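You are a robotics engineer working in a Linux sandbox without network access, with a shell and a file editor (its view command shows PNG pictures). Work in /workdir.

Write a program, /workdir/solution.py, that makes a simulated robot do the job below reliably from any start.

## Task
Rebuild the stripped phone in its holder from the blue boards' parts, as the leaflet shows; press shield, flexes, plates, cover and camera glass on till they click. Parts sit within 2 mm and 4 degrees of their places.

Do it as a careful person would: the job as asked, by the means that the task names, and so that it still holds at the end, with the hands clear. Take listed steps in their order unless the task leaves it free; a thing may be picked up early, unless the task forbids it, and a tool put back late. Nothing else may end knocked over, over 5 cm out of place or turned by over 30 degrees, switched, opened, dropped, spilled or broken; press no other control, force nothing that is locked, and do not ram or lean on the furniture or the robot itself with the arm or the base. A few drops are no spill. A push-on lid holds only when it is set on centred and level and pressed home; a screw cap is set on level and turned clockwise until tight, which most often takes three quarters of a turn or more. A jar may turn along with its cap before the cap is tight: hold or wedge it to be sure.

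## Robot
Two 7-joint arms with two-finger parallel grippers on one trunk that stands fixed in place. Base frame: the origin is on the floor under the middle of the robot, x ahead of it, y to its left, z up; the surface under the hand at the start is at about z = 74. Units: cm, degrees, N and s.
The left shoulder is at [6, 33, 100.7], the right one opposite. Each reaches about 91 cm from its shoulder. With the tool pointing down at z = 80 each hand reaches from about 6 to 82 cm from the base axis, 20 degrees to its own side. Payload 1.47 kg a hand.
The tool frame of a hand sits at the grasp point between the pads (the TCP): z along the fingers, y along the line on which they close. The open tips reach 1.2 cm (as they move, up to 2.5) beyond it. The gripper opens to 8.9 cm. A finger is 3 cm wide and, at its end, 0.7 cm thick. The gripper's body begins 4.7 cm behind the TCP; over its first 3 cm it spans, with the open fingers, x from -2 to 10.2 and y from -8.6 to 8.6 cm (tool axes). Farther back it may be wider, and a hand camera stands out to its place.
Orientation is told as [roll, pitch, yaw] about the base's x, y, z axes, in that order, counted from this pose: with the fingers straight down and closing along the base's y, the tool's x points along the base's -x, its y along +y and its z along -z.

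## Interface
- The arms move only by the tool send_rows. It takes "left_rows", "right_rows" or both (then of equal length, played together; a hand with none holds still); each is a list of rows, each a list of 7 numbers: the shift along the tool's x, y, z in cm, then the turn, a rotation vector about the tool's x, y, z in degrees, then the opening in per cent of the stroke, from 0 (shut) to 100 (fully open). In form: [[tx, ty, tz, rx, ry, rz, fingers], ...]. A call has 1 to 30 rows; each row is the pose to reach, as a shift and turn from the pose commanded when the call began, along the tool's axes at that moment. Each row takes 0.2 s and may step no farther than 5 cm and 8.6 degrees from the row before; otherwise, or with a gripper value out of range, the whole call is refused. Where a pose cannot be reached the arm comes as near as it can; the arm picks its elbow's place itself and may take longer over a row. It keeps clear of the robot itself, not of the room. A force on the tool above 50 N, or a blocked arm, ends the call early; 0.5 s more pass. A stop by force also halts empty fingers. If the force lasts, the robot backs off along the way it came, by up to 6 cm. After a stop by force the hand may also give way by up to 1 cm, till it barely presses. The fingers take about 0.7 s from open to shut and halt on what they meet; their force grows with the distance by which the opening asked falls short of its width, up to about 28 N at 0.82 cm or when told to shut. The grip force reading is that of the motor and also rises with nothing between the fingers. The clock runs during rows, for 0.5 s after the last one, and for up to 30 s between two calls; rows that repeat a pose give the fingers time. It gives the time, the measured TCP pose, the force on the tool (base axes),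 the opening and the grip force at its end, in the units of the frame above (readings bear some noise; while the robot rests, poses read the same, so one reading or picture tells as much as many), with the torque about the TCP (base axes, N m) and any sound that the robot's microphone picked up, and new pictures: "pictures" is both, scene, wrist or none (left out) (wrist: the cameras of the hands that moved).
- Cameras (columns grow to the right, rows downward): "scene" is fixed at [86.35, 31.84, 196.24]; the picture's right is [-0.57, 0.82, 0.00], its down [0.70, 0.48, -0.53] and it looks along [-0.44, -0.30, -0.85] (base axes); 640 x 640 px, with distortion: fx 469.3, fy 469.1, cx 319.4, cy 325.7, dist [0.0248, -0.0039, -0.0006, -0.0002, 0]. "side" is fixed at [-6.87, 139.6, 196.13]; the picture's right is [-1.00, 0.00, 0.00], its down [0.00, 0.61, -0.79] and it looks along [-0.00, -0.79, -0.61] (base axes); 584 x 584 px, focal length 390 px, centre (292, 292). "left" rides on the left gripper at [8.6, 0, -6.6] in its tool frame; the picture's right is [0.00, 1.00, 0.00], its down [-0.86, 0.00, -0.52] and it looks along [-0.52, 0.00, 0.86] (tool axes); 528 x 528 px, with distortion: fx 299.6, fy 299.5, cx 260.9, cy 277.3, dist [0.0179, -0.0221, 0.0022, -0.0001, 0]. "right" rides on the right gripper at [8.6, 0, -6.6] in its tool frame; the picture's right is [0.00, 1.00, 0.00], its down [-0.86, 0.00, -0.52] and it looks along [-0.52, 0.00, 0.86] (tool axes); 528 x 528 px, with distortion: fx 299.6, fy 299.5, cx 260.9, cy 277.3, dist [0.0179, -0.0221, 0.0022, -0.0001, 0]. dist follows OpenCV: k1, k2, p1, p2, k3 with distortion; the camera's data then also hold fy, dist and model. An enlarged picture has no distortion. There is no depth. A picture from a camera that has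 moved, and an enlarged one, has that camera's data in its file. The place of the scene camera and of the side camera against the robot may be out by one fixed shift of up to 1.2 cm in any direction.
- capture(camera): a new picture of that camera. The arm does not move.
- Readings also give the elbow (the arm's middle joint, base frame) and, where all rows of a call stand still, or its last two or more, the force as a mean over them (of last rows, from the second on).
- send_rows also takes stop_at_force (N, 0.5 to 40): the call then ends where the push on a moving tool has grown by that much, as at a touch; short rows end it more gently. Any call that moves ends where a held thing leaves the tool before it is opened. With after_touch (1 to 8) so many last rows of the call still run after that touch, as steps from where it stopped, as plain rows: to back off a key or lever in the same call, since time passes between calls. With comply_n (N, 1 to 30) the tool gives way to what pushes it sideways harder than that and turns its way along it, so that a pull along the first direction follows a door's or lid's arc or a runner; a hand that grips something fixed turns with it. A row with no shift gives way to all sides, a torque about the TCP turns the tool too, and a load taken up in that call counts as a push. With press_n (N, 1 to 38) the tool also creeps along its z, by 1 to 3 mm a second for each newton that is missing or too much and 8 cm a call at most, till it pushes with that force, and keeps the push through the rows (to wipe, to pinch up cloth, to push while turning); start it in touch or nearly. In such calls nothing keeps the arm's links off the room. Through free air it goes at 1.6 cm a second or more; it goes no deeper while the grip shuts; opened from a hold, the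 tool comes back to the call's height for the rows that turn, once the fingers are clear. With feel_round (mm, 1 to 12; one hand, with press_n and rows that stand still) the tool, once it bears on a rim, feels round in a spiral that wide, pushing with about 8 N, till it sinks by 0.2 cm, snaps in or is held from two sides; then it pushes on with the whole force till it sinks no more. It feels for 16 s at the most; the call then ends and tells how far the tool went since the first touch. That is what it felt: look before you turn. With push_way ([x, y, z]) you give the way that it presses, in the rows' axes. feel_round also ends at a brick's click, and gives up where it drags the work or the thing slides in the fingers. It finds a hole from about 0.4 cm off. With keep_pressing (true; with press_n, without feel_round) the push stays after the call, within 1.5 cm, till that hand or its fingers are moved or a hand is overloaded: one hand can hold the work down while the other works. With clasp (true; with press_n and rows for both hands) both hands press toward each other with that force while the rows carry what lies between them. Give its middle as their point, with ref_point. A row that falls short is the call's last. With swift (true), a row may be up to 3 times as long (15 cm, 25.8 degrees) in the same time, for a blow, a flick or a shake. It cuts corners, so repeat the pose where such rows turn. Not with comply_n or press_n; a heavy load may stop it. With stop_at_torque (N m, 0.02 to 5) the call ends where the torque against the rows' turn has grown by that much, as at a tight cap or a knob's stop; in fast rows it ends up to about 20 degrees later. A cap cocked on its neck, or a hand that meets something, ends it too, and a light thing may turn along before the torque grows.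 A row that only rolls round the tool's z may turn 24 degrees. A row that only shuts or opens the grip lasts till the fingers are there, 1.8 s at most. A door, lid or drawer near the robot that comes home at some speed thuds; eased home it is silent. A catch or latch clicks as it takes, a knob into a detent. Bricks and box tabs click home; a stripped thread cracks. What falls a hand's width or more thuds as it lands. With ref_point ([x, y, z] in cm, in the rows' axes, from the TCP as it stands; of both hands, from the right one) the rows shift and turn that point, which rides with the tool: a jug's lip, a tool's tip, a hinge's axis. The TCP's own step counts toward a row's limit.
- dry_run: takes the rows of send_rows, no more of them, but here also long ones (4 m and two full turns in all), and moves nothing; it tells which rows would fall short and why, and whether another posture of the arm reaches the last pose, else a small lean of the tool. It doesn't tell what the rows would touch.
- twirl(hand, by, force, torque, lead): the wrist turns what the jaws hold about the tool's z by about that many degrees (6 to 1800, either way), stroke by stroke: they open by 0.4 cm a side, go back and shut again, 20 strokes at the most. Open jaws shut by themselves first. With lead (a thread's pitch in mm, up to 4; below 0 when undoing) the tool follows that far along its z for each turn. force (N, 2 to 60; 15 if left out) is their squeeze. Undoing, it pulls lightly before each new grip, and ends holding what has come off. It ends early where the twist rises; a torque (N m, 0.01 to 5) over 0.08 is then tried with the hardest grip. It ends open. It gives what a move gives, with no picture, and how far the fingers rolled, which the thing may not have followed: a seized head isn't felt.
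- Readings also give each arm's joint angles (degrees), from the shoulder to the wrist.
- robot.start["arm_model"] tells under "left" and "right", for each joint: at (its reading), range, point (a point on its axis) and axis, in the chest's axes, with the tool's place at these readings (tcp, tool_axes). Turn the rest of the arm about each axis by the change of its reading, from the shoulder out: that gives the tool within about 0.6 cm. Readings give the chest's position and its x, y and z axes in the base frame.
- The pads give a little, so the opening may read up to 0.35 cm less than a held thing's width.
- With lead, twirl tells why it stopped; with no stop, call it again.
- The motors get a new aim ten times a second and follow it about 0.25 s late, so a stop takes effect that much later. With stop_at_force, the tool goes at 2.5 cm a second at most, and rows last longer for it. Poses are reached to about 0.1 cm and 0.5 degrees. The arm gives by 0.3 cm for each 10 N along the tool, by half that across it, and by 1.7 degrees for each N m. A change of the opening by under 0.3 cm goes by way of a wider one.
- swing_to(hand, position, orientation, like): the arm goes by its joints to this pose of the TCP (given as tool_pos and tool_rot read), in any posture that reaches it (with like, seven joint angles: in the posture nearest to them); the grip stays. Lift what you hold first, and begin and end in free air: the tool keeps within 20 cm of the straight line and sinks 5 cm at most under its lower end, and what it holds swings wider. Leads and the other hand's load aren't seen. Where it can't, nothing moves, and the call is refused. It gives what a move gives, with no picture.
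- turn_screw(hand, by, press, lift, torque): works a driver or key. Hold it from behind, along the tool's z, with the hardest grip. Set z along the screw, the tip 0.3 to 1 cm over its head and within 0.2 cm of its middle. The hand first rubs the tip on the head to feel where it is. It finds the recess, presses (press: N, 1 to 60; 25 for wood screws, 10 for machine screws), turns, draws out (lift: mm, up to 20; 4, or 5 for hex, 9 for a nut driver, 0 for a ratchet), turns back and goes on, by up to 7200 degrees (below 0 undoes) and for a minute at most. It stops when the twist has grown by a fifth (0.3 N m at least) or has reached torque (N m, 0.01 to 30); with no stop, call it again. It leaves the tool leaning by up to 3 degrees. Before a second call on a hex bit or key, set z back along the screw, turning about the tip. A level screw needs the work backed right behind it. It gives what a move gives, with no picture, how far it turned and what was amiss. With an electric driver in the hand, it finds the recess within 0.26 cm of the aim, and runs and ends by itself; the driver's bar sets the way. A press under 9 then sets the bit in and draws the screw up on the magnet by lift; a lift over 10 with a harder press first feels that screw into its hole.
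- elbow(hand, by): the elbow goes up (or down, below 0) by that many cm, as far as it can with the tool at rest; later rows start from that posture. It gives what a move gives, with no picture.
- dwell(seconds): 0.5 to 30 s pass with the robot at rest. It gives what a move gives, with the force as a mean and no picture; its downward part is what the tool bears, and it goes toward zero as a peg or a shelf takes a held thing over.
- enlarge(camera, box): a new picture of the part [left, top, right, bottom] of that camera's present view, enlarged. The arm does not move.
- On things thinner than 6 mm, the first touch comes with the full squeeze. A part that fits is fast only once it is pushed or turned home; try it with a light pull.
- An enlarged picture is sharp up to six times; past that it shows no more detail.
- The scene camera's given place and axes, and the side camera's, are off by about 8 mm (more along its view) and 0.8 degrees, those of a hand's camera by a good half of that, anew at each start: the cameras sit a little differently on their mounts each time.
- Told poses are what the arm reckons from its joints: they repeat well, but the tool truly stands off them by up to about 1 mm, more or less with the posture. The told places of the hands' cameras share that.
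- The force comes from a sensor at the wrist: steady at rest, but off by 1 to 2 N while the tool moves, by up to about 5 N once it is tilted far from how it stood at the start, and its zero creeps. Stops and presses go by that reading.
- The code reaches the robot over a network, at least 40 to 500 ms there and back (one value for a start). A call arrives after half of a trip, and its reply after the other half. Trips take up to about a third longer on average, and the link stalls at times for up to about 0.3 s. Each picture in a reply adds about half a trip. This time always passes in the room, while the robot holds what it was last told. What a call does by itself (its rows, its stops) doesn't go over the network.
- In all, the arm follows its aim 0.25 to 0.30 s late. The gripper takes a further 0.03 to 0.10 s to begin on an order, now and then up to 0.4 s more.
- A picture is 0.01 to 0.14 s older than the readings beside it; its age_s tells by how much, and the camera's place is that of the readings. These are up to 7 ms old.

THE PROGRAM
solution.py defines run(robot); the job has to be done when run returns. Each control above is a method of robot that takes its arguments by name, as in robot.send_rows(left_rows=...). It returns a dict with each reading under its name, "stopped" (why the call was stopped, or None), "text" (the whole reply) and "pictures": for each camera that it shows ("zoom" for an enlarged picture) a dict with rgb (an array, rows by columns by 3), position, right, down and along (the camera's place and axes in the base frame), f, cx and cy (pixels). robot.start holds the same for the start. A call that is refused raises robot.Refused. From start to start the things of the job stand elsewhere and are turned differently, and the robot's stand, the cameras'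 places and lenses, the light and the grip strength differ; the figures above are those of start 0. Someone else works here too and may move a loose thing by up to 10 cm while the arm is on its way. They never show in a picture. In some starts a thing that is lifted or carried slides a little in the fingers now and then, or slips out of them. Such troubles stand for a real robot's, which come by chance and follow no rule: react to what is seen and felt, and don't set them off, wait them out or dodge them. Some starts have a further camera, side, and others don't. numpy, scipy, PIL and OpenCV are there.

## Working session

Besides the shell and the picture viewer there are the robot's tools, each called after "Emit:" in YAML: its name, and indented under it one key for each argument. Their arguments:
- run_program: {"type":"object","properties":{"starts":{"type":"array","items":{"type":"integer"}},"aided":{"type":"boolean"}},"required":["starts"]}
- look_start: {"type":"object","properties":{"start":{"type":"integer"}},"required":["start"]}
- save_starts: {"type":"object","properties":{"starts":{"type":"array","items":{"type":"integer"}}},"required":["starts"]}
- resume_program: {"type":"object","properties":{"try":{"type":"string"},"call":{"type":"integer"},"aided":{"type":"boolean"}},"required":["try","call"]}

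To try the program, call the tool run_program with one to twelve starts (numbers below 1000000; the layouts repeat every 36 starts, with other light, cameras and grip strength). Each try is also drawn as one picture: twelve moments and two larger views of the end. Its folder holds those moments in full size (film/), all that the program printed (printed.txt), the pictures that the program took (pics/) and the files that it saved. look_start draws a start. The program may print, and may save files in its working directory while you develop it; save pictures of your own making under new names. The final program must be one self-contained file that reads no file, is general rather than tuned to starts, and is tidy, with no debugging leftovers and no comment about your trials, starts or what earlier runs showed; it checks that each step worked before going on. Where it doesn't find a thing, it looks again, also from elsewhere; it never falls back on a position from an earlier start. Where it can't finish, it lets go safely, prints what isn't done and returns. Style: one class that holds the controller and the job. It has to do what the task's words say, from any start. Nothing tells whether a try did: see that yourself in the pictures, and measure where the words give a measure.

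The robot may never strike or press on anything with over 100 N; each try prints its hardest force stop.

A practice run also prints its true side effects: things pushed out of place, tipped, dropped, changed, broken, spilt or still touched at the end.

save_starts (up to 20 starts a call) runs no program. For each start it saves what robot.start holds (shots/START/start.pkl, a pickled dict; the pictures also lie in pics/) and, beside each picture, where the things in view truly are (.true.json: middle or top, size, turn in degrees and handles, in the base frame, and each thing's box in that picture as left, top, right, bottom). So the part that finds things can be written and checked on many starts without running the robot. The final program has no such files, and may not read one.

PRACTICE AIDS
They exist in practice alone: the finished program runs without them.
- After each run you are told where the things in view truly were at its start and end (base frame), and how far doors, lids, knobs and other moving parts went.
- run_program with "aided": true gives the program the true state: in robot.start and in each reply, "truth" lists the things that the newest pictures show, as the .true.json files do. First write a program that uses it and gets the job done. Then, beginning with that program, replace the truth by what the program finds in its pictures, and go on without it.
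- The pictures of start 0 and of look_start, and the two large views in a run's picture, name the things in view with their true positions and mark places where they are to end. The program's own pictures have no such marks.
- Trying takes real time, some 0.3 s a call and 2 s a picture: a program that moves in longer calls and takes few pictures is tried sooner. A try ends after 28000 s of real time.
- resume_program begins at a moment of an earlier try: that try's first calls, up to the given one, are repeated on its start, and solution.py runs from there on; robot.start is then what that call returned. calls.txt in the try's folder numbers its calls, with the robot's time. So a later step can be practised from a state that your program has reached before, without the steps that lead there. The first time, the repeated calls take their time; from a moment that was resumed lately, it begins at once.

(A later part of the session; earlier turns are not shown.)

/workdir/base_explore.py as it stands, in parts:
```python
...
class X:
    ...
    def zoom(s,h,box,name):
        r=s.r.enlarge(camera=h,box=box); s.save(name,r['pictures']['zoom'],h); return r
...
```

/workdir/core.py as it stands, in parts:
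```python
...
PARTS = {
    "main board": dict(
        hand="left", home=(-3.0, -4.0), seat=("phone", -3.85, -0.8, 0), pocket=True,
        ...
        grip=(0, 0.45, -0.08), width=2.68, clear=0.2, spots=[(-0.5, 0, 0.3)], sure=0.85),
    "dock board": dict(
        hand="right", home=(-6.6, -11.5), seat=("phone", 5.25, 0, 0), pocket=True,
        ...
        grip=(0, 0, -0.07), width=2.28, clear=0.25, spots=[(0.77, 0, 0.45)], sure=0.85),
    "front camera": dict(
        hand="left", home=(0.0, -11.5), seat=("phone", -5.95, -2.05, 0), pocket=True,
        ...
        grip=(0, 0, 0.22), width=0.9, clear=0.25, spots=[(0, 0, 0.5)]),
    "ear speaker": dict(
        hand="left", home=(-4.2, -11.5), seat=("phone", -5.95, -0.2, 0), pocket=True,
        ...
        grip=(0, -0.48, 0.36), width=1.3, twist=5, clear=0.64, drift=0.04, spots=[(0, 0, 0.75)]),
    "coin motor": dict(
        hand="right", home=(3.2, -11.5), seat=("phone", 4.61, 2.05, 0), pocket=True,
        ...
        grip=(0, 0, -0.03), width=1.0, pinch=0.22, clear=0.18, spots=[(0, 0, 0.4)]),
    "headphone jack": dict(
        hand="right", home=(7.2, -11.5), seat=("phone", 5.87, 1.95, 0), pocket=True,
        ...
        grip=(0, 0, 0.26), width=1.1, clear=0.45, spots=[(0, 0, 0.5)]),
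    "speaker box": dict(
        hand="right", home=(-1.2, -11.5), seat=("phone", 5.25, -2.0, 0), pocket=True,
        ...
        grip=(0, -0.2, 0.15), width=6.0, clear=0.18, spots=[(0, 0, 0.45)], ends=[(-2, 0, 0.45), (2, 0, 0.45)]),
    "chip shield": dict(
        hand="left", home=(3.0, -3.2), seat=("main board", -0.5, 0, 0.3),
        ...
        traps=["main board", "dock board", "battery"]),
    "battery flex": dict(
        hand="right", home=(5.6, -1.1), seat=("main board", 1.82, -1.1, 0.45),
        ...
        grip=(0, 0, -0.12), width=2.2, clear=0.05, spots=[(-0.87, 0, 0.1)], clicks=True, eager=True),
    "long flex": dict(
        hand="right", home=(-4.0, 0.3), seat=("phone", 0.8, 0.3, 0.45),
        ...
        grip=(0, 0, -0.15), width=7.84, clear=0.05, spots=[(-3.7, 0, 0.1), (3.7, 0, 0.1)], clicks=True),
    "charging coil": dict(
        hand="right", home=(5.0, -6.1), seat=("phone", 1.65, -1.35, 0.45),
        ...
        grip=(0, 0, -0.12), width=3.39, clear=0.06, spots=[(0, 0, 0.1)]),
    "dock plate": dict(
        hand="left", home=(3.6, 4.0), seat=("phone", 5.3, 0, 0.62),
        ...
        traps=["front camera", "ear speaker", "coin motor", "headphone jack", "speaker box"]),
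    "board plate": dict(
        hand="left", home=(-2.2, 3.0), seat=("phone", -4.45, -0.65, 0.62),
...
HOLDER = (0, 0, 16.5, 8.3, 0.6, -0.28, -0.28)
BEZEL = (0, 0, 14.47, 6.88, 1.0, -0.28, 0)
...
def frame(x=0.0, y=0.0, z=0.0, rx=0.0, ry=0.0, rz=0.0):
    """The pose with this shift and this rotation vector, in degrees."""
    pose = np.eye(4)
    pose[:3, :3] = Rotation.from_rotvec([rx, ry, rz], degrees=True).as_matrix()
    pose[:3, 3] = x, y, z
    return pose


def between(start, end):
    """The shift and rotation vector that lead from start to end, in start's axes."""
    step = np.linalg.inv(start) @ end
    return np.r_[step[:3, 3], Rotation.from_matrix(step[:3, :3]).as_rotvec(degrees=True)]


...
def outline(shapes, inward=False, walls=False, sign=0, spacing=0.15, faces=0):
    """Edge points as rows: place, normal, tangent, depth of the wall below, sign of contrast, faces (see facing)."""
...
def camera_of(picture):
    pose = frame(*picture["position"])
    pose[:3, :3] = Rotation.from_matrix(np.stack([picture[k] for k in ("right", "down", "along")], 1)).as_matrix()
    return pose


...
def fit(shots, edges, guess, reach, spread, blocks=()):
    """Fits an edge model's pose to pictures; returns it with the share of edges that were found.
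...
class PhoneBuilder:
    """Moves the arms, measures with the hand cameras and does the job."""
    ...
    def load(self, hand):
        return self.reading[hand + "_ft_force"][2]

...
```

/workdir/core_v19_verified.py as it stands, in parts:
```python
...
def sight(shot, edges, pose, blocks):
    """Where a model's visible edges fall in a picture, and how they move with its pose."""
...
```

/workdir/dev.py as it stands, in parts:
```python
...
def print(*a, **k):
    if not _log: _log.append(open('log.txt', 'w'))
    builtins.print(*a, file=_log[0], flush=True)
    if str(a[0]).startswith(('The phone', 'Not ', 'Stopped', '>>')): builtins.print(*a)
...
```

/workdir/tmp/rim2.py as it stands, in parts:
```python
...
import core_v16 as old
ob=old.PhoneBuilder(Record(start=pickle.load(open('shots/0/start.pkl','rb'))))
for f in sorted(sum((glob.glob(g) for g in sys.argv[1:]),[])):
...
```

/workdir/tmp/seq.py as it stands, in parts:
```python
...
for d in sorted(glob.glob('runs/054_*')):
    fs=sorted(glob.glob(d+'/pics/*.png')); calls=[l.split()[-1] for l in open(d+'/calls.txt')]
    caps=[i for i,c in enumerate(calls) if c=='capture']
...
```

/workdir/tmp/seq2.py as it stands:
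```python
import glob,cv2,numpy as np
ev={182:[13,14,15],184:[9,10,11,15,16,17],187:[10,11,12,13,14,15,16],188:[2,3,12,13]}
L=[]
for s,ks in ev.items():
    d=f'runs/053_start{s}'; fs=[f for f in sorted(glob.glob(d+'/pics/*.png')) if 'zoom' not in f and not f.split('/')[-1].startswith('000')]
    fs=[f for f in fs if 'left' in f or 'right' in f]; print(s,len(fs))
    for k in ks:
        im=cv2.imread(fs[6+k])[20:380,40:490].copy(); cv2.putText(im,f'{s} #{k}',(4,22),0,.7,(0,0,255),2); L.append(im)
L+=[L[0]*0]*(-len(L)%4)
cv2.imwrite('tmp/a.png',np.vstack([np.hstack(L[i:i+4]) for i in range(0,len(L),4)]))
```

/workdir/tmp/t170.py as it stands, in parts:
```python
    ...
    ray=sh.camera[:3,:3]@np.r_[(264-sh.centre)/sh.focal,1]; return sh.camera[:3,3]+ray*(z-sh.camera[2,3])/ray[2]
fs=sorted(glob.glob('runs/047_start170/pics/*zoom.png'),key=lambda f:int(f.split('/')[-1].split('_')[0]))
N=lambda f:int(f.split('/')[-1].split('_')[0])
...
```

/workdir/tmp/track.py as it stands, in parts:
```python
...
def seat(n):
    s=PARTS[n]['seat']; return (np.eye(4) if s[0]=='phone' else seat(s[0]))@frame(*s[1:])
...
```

View /workdir/tmp/a.png

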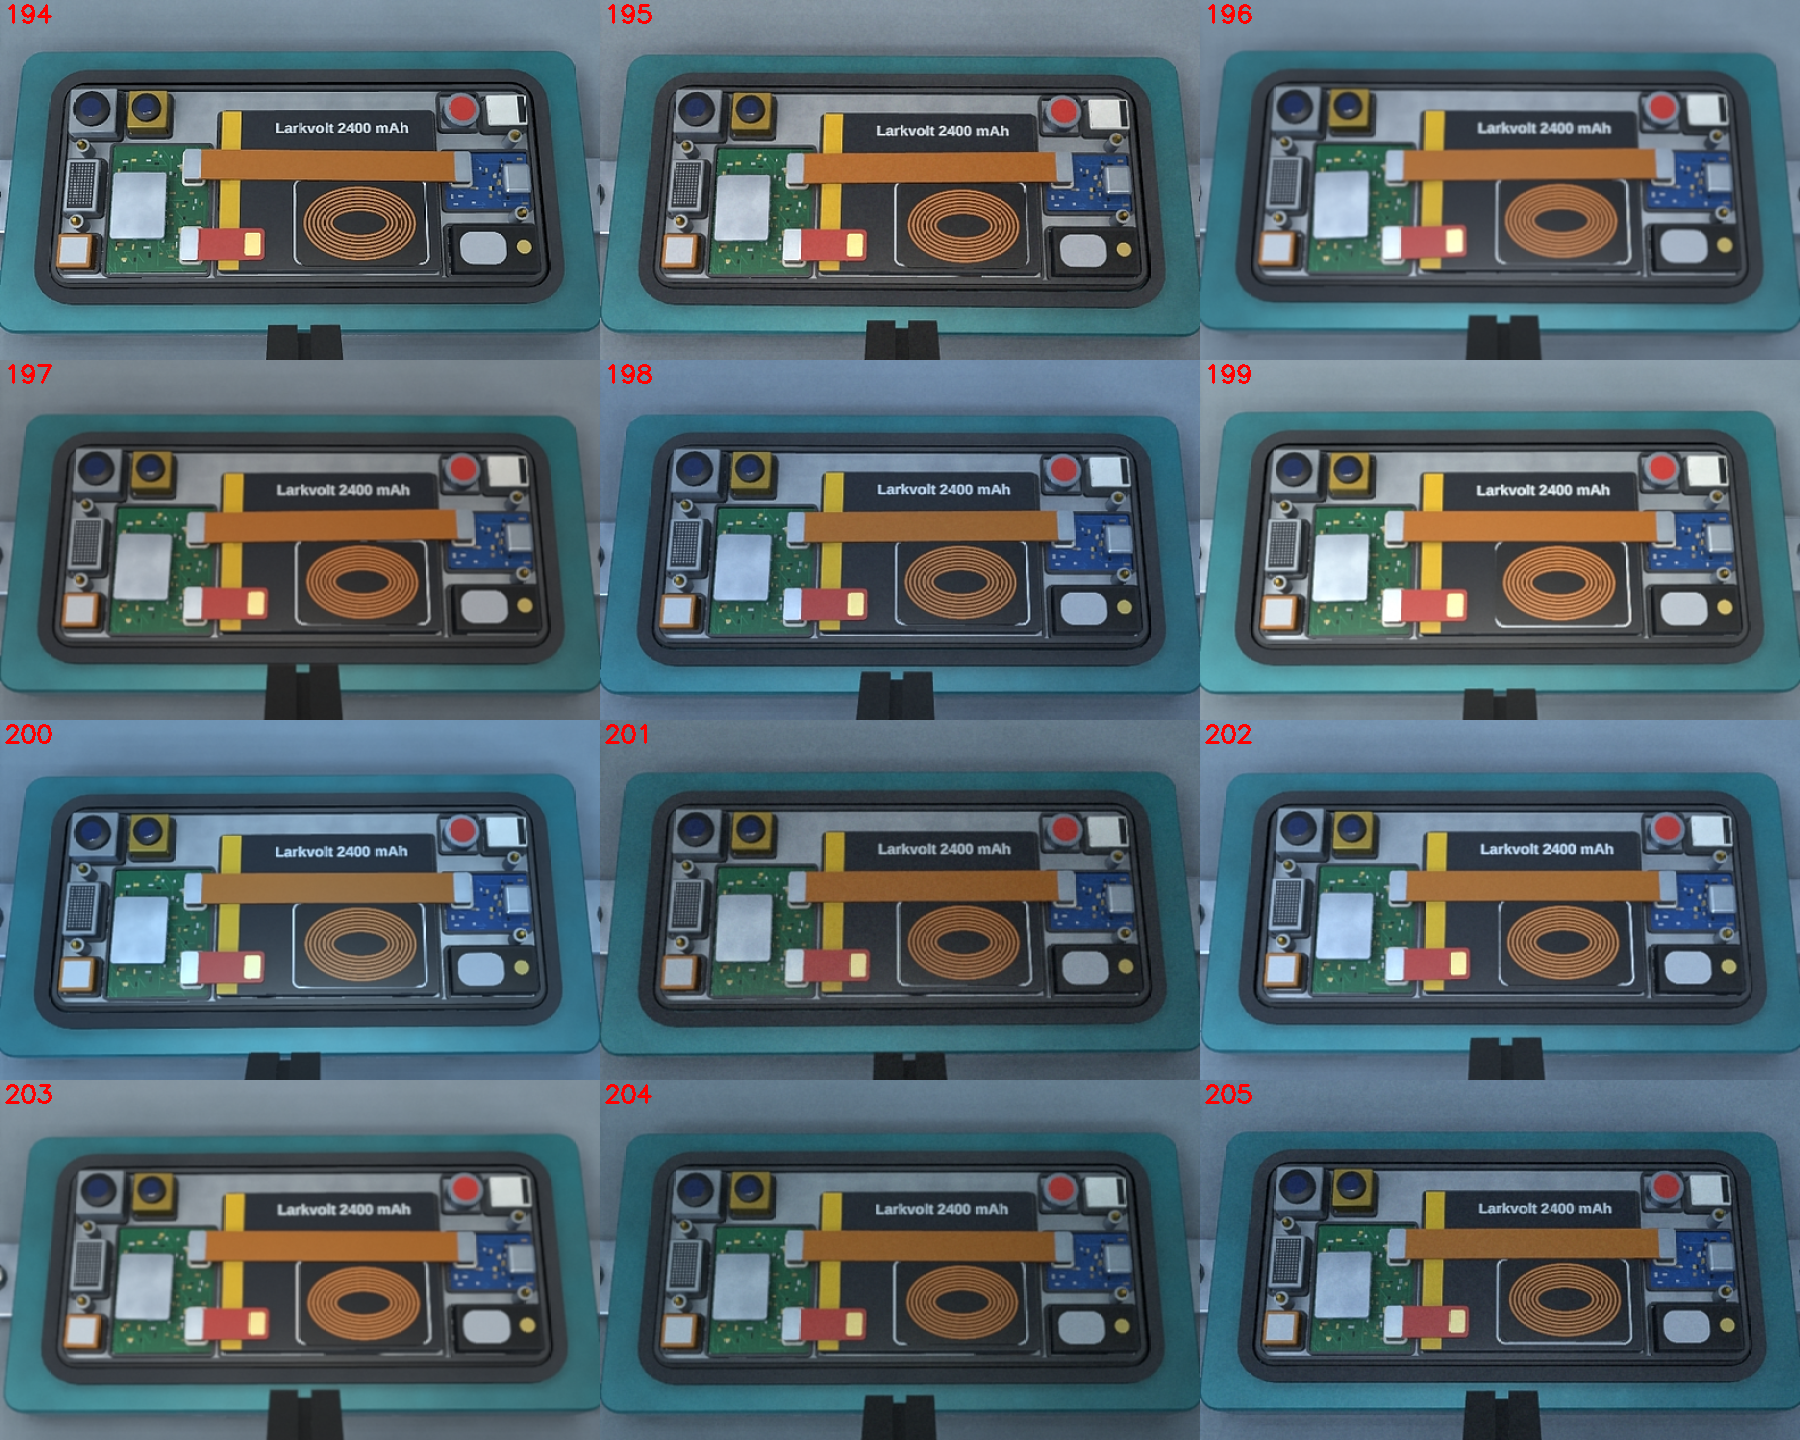

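View /workdir/tmp/b.png

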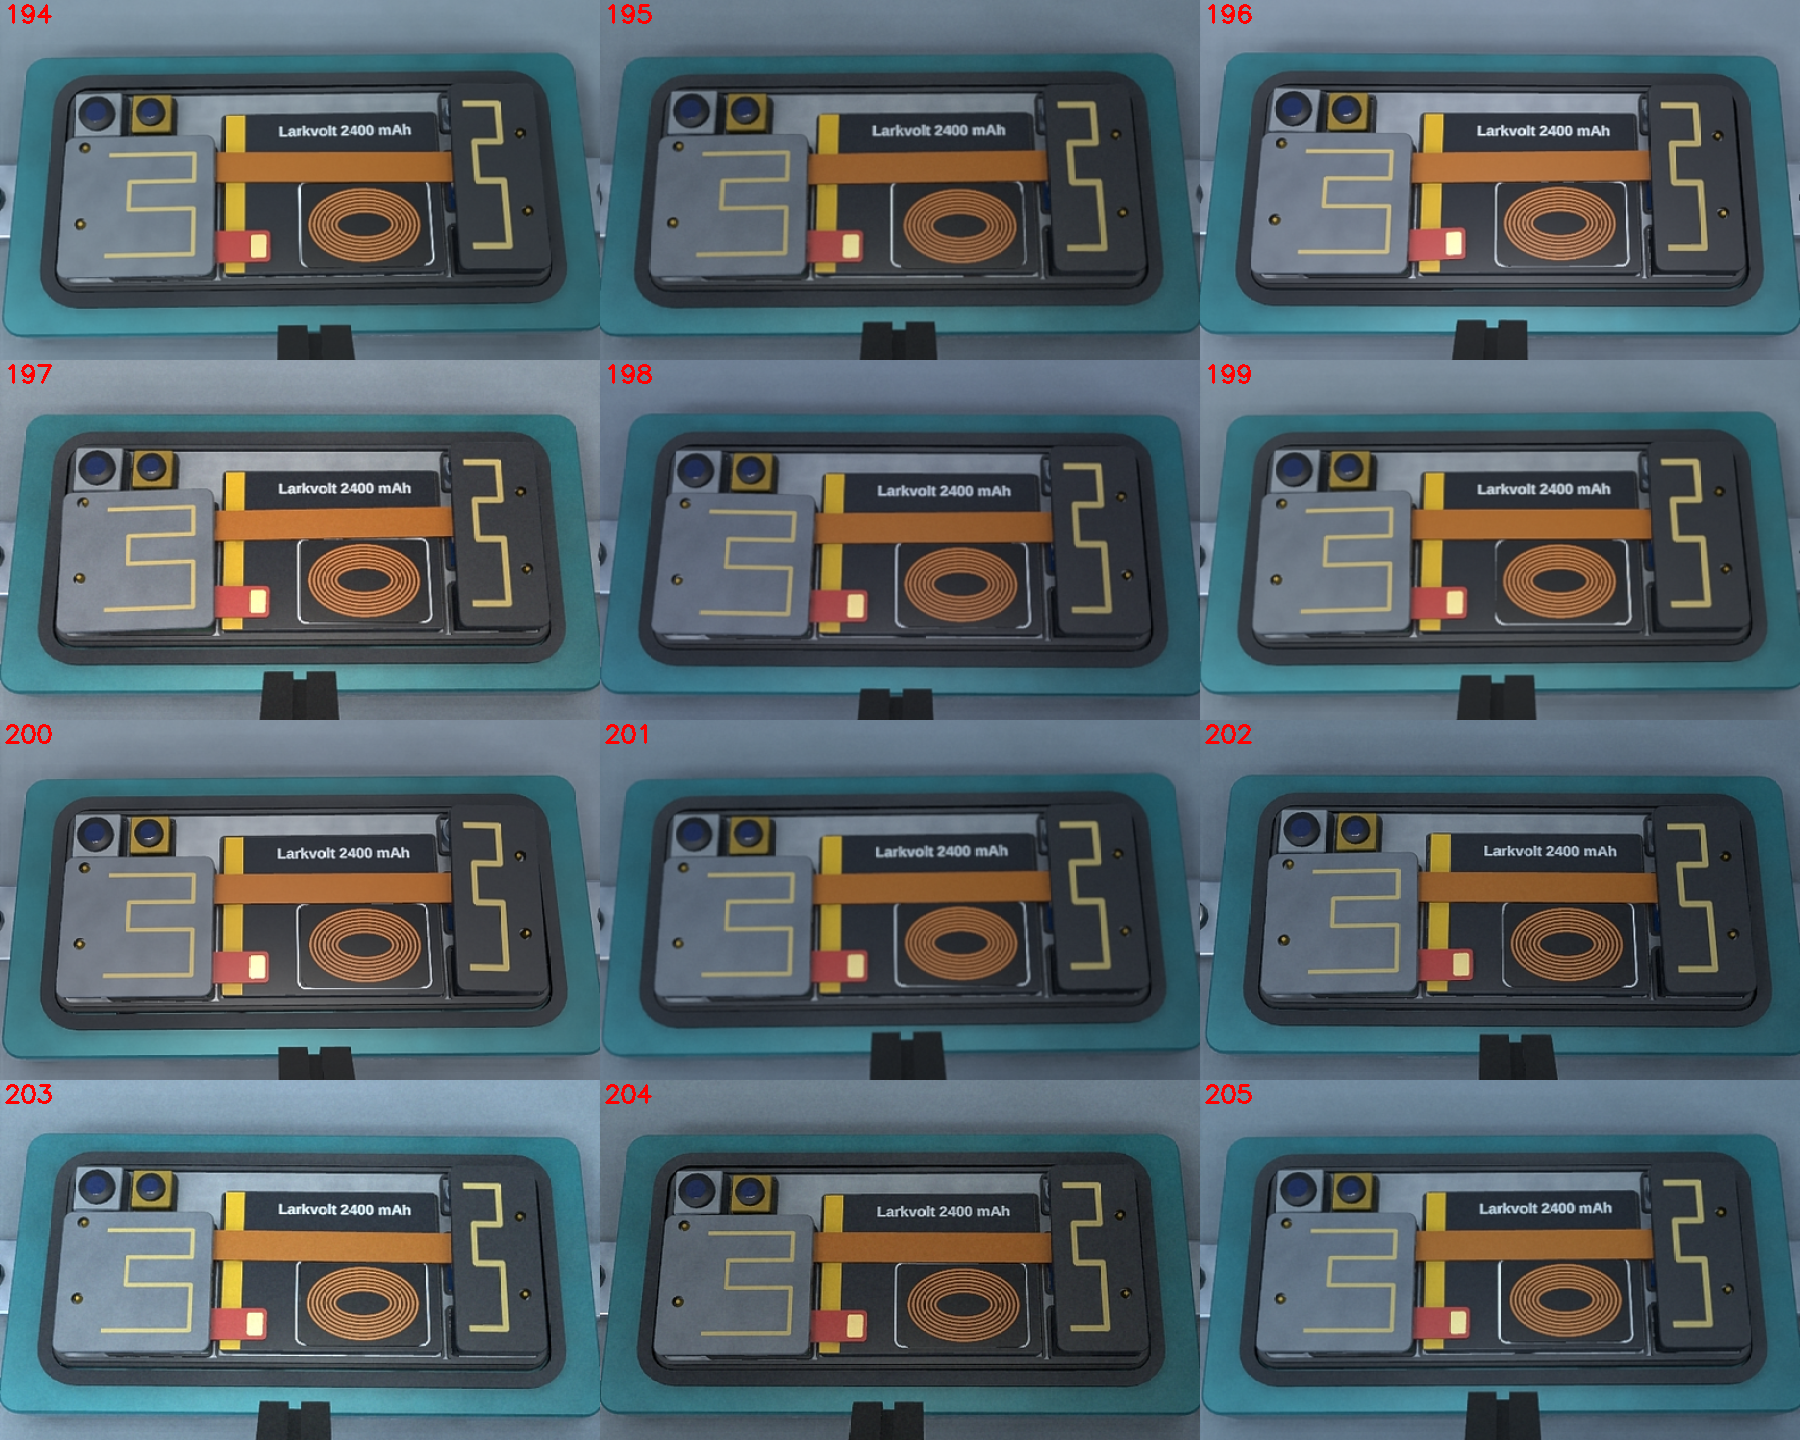

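```bash
cd /workdir && cat > tmp/meas.py <<'E'
import sys,glob,json,pickle; sys.path.insert(0,'/workdir')
from core import *
np.set_printoptions(suppress=True,precision=2,linewidth=200)
b=PhoneBuilder(Record(start=pickle.load(open('shots/0/start.pkl','rb'))))
def shot(f):
    j=json.load(open(f[:-4]+'.json')); im=cv2.imread(f)[...,::-1]
    return Record(image=np.sqrt(im.astype('f4')/255),blocks=[],camera=camera_of(j),dist=np.zeros(5),focal=np.array([j['f'],j['f']]),centre=np.array([j['cx'],j['cy']]))
for d in sorted(glob.glob('runs/05[34]_*')):
    calls=[l.split()[-1] for l in open(d+'/calls.txt')]; zs=sorted(glob.glob(d+'/pics/*zoom.png')); en=[i for i,c in enumerate(calls) if c=='enlarge']
    rv=[i for i in range(len(calls)-4) if calls[i:i+4]==['enlarge']*4 and calls[i-1]!='enlarge']; six=[i for i in rv if calls[i:i+6]==['enlarge']*6]
    out=[]
    for i,names in ((six[-1],['dock board','front camera','ear speaker','coin motor','headphone jack','speaker box','battery','chip shield','battery flex','long flex','charging coil']),(rv[-1],['dock plate','board plate'])):
        s=shot(zs[en.index(i)]); eye,ax=s.camera[:3,3],s.camera[:3,:3]@np.r_[(np.array([264,264])-s.centre)/s.focal,1]; mid=eye+ax*(75.65-eye[2])/ax[2]
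        edges=np.vstack([outline([BEZEL],walls=True,sign=1),outline([HOLDER],spacing=.4)])
        ph,q=max((fit([s],edges,frame(*mid[:2],75.65+z,rz=-90),(.6,.6,0,0,0,2),(.5,.5,.5,.8,.8,2)) for z in (-.5,0,.5)),key=lambda r:r[1])
        for n in names:
            p=b.parts[n]; seat=(frame(*b.parts['main board'].seat[1:]) if p.seat[0]=='main board' else np.eye(4))@frame(*p.seat[1:])
            pose,qq=fit([s],p.edges,ph@seat,(.2,.2,0,0,0,5*(n!='coin motor')),(.2,.2,.01,0,0,5*(n!='coin motor'))); o=between(ph@seat,pose)
            out.append((n,round(10*np.hypot(*o[:2]),1),round(o[5],1),round(qq,2)))
    print(d[-3:],'phone q',round(q,2),'| worst mm',max(out,key=lambda o:o[1]),'| worst deg',max(out,key=lambda o:abs(o[2])),'| board plate',out[-1][1:])
E
python3 tmp/meas.py
sed -i 's/053_/054_/; s/^ev=.*/ev={200:[13,14],201:[8,9,14,15],202:[6,7,8,13,14],204:[9,10],205:[9,10,11]}/' tmp/seq2.py && python3 tmp/seq2.py
```

```text
182 phone q 0.99 | worst mm ('ear speaker', np.float64(3.6), np.float64(-0.3), 0.84) | worst deg ('headphone jack', np.float64(2.9), np.float64(-11.5), 0.5) | board plate (np.float64(1.2), np.float64(0.8), 0.99)
183 phone q 0.99 | worst mm ('dock board', np.float64(1.4), np.float64(-1.6), 0.59) | worst deg ('dock board', np.float64(1.4), np.float64(-1.6), 0.59) | board plate (np.float64(0.9), np.float64(0.3), 0.98)
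184 phone q 0.97 | worst mm ('board plate', np.float64(1.2), np.float64(-0.4), 0.98) | worst deg ('dock board', np.float64(0.0), np.float64(-3.3), 0.77) | board plate (np.float64(1.2), np.float64(-0.4), 0.98)
185 phone q 0.73 | worst mm ('dock plate', np.float64(2.8), np.float64(-0.2), 0.4) | worst deg ('headphone jack', np.float64(0.2), np.float64(3.6), 0.91) | board plate (np.float64(1.8), np.float64(1.0), 0.28)
186 phone q 0.99 | worst mm ('charging coil', np.float64(1.1), np.float64(-0.2), 1.0) | worst deg ('headphone jack', np.float64(0.7), np.float64(3.6), 0.94) | board plate (np.float64(0.8), np.float64(-0.7), 0.98)
187 phone q 0.99 | worst mm ('board plate', np.float64(1.2), np.float64(1.2), 0.99) | worst deg ('dock board', np.float64(0.1), np.float64(-3.9), 0.57) | board plate (np.float64(1.2), np.float64(1.2), 0.99)
188 phone q 0.99 | worst mm ('board plate', np.float64(1.1), np.float64(0.2), 1.0) | worst deg ('front camera', np.float64(0.4), np.float64(-2.8), 0.86) | board plate (np.float64(1.1), np.float64(0.2), 1.0)
189 phone q 0.99 | worst mm ('board plate', np.float64(1.2), np.float64(2.6), 0.96) | worst deg ('headphone jack', np.float64(0.1), np.float64(2.7), 0.95) | board plate (np.float64(1.2), np.float64(2.6), 0.96)
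190 phone q 0.98 | worst mm ('board plate', np.float64(1.2), np.float64(0.1), 1.0) | worst deg ('headphone jack', np.float64(0.7), np.float64(3.0), 0.89) | board plate (np.float64(1.2), np.float64(0.1), 1.0)
191 phone q 0.98 | worst mm ('coin motor', np.float64(3.4), np.float64(0.0), 0.68) | worst deg ('charging coil', np.float64(0.8), np.float64(-8.6), 0.76) | board plate (np.float64(1.0), np.float64(0.7), 0.99)
192 phone q 0.99 | worst mm ('board plate', np.float64(1.3), np.float64(0.9), 0.97) | worst deg ('headphone jack', np.float64(0.1), np.float64(3.9), 0.89) | board plate (np.float64(1.3), np.float64(0.9), 0.97)
193 phone q 0.99 | worst mm ('board plate', np.float64(1.4), np.float64(-0.3), 0.95) | worst deg ('headphone jack', np.float64(0.2), np.float64(4.5), 0.91) | board plate (np.float64(1.4), np.float64(-0.3), 0.95)
194 phone q 0.96 | worst mm ('board plate', np.float64(1.2), np.float64(0.5), 1.0) | worst deg ('headphone jack', np.float64(0.2), np.float64(2.8), 1.0) | board plate (np.float64(1.2), np.float64(0.5), 1.0)
195 phone q 0.99 | worst mm ('board plate', np.float64(1.1), np.float64(0.6), 1.0) | worst deg ('headphone jack', np.float64(0.3), np.float64(2.7), 0.98) | board plate (np.float64(1.1), np.float64(0.6), 1.0)
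196 phone q 0.99 | worst mm ('board plate', np.float64(1.0), np.float64(0.0), 0.98) | worst deg ('speaker box', np.float64(0.6), np.float64(2.3), 0.72) | board plate (np.float64(1.0), np.float64(0.0), 0.98)
197 phone q 0.99 | worst mm ('dock board', np.float64(0.8), np.float64(-3.2), 0.57) | worst deg ('dock board', np.float64(0.8), np.float64(-3.2), 0.57) | board plate (np.float64(0.5), np.float64(1.9), 0.96)
198 phone q 0.99 | worst mm ('charging coil', np.float64(1.1), np.float64(-0.1), 1.0) | worst deg ('dock board', np.float64(0.5), np.float64(-3.6), 0.7) | board plate (np.float64(1.1), np.float64(-1.0), 0.98)
199 phone q 0.99 | worst mm ('dock board', np.float64(1.0), np.float64(0.1), 0.63) | worst deg ('headphone jack', np.float64(0.3), np.float64(3.2), 0.91) | board plate (np.float64(1.0), np.float64(1.0), 1.0)
200 phone q 0.98 | worst mm ('dock board', np.float64(1.1), np.float64(0.0), 0.78) | worst deg ('headphone jack', np.float64(0.4), np.float64(2.9), 0.89) | board plate (np.float64(0.8), np.float64(-0.1), 0.99)
201 phone q 0.99 | worst mm ('board plate', np.float64(1.3), np.float64(-0.2), 0.97) | worst deg ('headphone jack', np.float64(0.4), np.float64(3.6), 0.92) | board plate (np.float64(1.3), np.float64(-0.2), 0.97)
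202 phone q 0.96 | worst mm ('battery', np.float64(0.9), np.float64(-0.2), 0.75) | worst deg ('headphone jack', np.float64(0.4), np.float64(2.3), 0.95) | board plate (np.float64(0.9), np.float64(1.1), 0.98)
203 phone q 0.99 | worst mm ('dock plate', np.float64(0.7), np.float64(0.1), 0.84) | worst deg ('headphone jack', np.float64(0.2), np.float64(4.3), 0.83) | board plate (np.float64(0.7), np.float64(0.6), 0.99)
204 phone q 0.99 | worst mm ('board plate', np.float64(1.2), np.float64(0.2), 0.99) | worst deg ('headphone jack', np.float64(0.8), np.float64(3.8), 0.95) | board plate (np.float64(1.2), np.float64(0.2), 0.99)
205 phone q 0.99 | worst mm ('charging coil', np.float64(0.7), np.float64(0.2), 1.0) | worst deg ('headphone jack', np.float64(0.3), np.float64(2.9), 0.91) | board plate (np.float64(0.5), np.float64(-0.3), 0.99)
200 25
201 26
202 26
204 25
205 25
```

View /workdir/tmp/a.png

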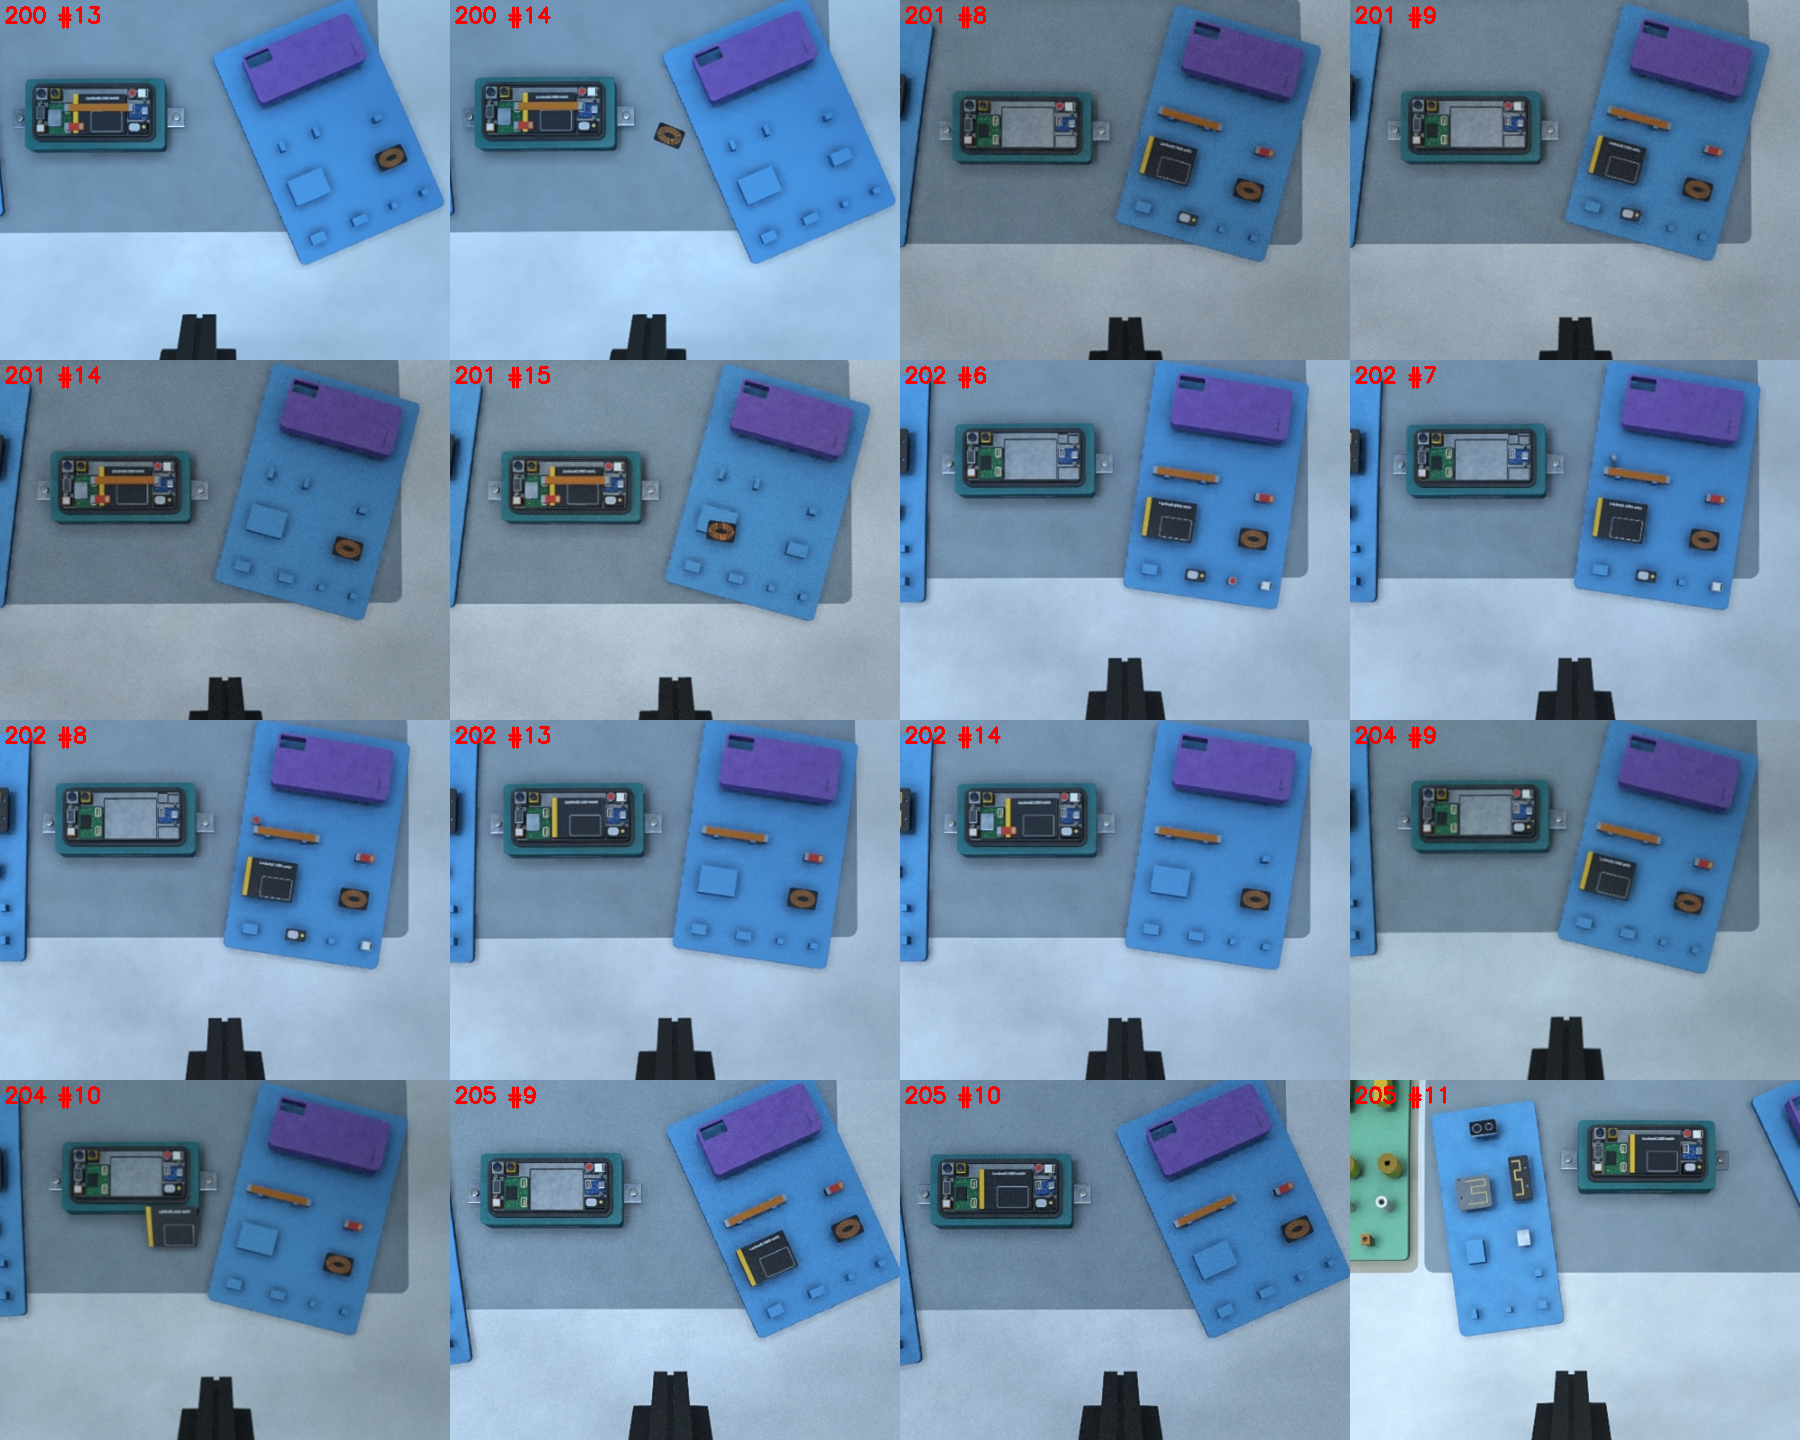

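```bash
cd /workdir && cat > tmp/meas2.py <<'E'
src=open('/workdir/tmp/meas.py').read(); exec(src[:src.index('for d in sorted')])
def draw(s,items):
    im=cv2.resize(np.ascontiguousarray((s.image**1.5*255).astype('u1')[...,::-1]),None,fx=2,fy=2,interpolation=cv2.INTER_CUBIC)
    for e,pose,c in items:
        for p in sight(s,e,pose,()).pixels: cv2.circle(im,tuple(np.rint((p*2+.5)*16).astype(int)),18,c,-1,cv2.LINE_AA,4)
    return im[260:800]
L=[]
for st,which in ((182,0),(191,0),(185,1),(193,0),(203,0),(185,0)):
    d=glob.glob(f'runs/05[34]_start{st}')[0]
    calls=[l.split()[-1] for l in open(d+'/calls.txt')]; zs=sorted(glob.glob(d+'/pics/*zoom.png')); en=[i for i,c in enumerate(calls) if c=='enlarge']
    rv=[i for i in range(len(calls)-4) if calls[i:i+4]==['enlarge']*4 and calls[i-1]!='enlarge']; six=[i for i in rv if calls[i:i+6]==['enlarge']*6]
    i,names=((six[-1],['dock board','front camera','ear speaker','coin motor','headphone jack','speaker box','battery','chip shield','battery flex','long flex','charging coil']),(rv[-1],['dock plate','board plate']))[which]
    s=shot(zs[en.index(i)]); eye,ax=s.camera[:3,3],s.camera[:3,:3]@np.r_[(np.array([264,264])-s.centre)/s.focal,1]; mid=eye+ax*(75.65-eye[2])/ax[2]
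    edges=np.vstack([outline([BEZEL],walls=True,sign=1),outline([HOLDER],spacing=.4)])
    old,q0=max((fit([s],edges,frame(*mid[:2],75.65+z,rz=-90),(.6,.6,0,0,0,2),(.5,.5,.5,.8,.8,2)) for z in (-.5,0,.5)),key=lambda r:r[1])
    ph,q=max((fit([s],edges,frame(mid[0]+x,mid[1],75.65+z,rz=-90),(.6,.6,0,0,0,2),(.5,.5,.5,.8,.8,2)) for z in (-1,-.5,0,.5,1) for x in (-.6,0,.6)),key=lambda r:r[1])
    items=[(edges,ph,(0,255,255))]; out=[]
    for n in names:
        p=b.parts[n]; seat=(frame(*b.parts['main board'].seat[1:]) if p.seat[0]=='main board' else np.eye(4))@frame(*p.seat[1:])
        items.append((p.edges,ph@seat,(0,0,255)))
        pose,qq=fit([s],p.edges,ph@seat,(.2,.2,0,0,0,5*(n!='coin motor')),(.2,.2,.01,0,0,5*(n!='coin motor'))); o=between(ph@seat,pose)
        out.append(f'{n} {10*np.hypot(*o[:2]):.1f}mm {o[5]:.1f} q{qq:.2f}')
    print(st,which,'phone q',round(q0,2),round(q,2),'|','; '.join(out))
    im=draw(s,items); cv2.putText(im,str(st),(4,26),0,1,(0,0,255),2); L.append(im)
cv2.imwrite('tmp/a.png',np.vstack([np.hstack(L[i:i+2]) for i in range(0,6,2)]))
E
python3 tmp/meas2.py
```

```text
182 0 phone q 0.76 0.76 | dock board 3.0mm -9.0 q0.52; front camera 3.1mm -1.5 q0.66; ear speaker 3.6mm -0.3 q0.84; coin motor 0.4mm -0.0 q0.38; headphone jack 2.9mm -11.5 q0.50; speaker box 3.1mm 8.5 q0.39; battery 1.9mm 0.2 q0.54; chip shield 2.7mm -2.1 q0.50; battery flex 1.9mm -1.0 q0.51; long flex 2.8mm 0.1 q0.50; charging coil 2.9mm 1.3 q1.00
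191 0 phone q 0.69 0.99 | dock board 0.9mm 0.1 q0.71; front camera 0.3mm -0.5 q0.73; ear speaker 0.4mm 0.0 q0.95; coin motor 0.4mm -0.0 q1.00; headphone jack 0.5mm 3.2 q0.92; speaker box 0.6mm 0.7 q0.82; battery 0.4mm -0.0 q0.77; chip shield 0.1mm 0.5 q1.00; battery flex 0.3mm -0.3 q0.95; long flex 0.5mm -0.4 q0.87; charging coil 0.4mm -0.1 q1.00
185 1 phone q 0.73 0.99 | dock plate 0.5mm 1.4 q0.81; board plate 0.9mm -0.7 q0.98
193 0 phone q 0.99 0.99 | dock board 1.1mm 0.1 q0.75; front camera 0.2mm -0.2 q0.83; ear speaker 0.4mm -0.2 q0.95; coin motor 0.7mm -0.0 q0.97; headphone jack 0.2mm 4.5 q0.91; speaker box 0.7mm 1.4 q0.83; battery 0.6mm -0.1 q0.83; chip shield 0.5mm -0.9 q1.00; battery flex 0.3mm 0.2 q0.98; long flex 0.4mm -0.1 q0.85; charging coil 0.9mm 0.1 q1.00
203 0 phone q 0.99 0.99 | dock board 0.2mm -3.9 q0.70; front camera 0.3mm -1.3 q0.67; ear speaker 0.2mm -0.1 q0.95; coin motor 0.1mm 0.0 q1.00; headphone jack 0.2mm 4.3 q0.83; speaker box 0.2mm 2.3 q0.70; battery 0.3mm -0.2 q0.80; chip shield 0.2mm -1.2 q1.00; battery flex 0.3mm -0.6 q0.98; long flex 0.5mm -0.6 q0.89; charging coil 0.3mm -0.2 q0.99
185 0 phone q 0.98 0.98 | dock board 0.5mm -3.0 q0.69; front camera 0.1mm -0.9 q0.70; ear speaker 0.2mm -0.1 q0.95; coin motor 0.5mm -0.0 q1.00; headphone jack 0.2mm 3.6 q0.91; speaker box 0.6mm 0.7 q0.79; battery 0.5mm -0.2 q0.82; chip shield 0.1mm 1.2 q1.00; battery flex 0.1mm -0.9 q0.96; long flex 0.5mm -0.7 q0.87; charging coil 0.2mm -0.3 q1.00
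```

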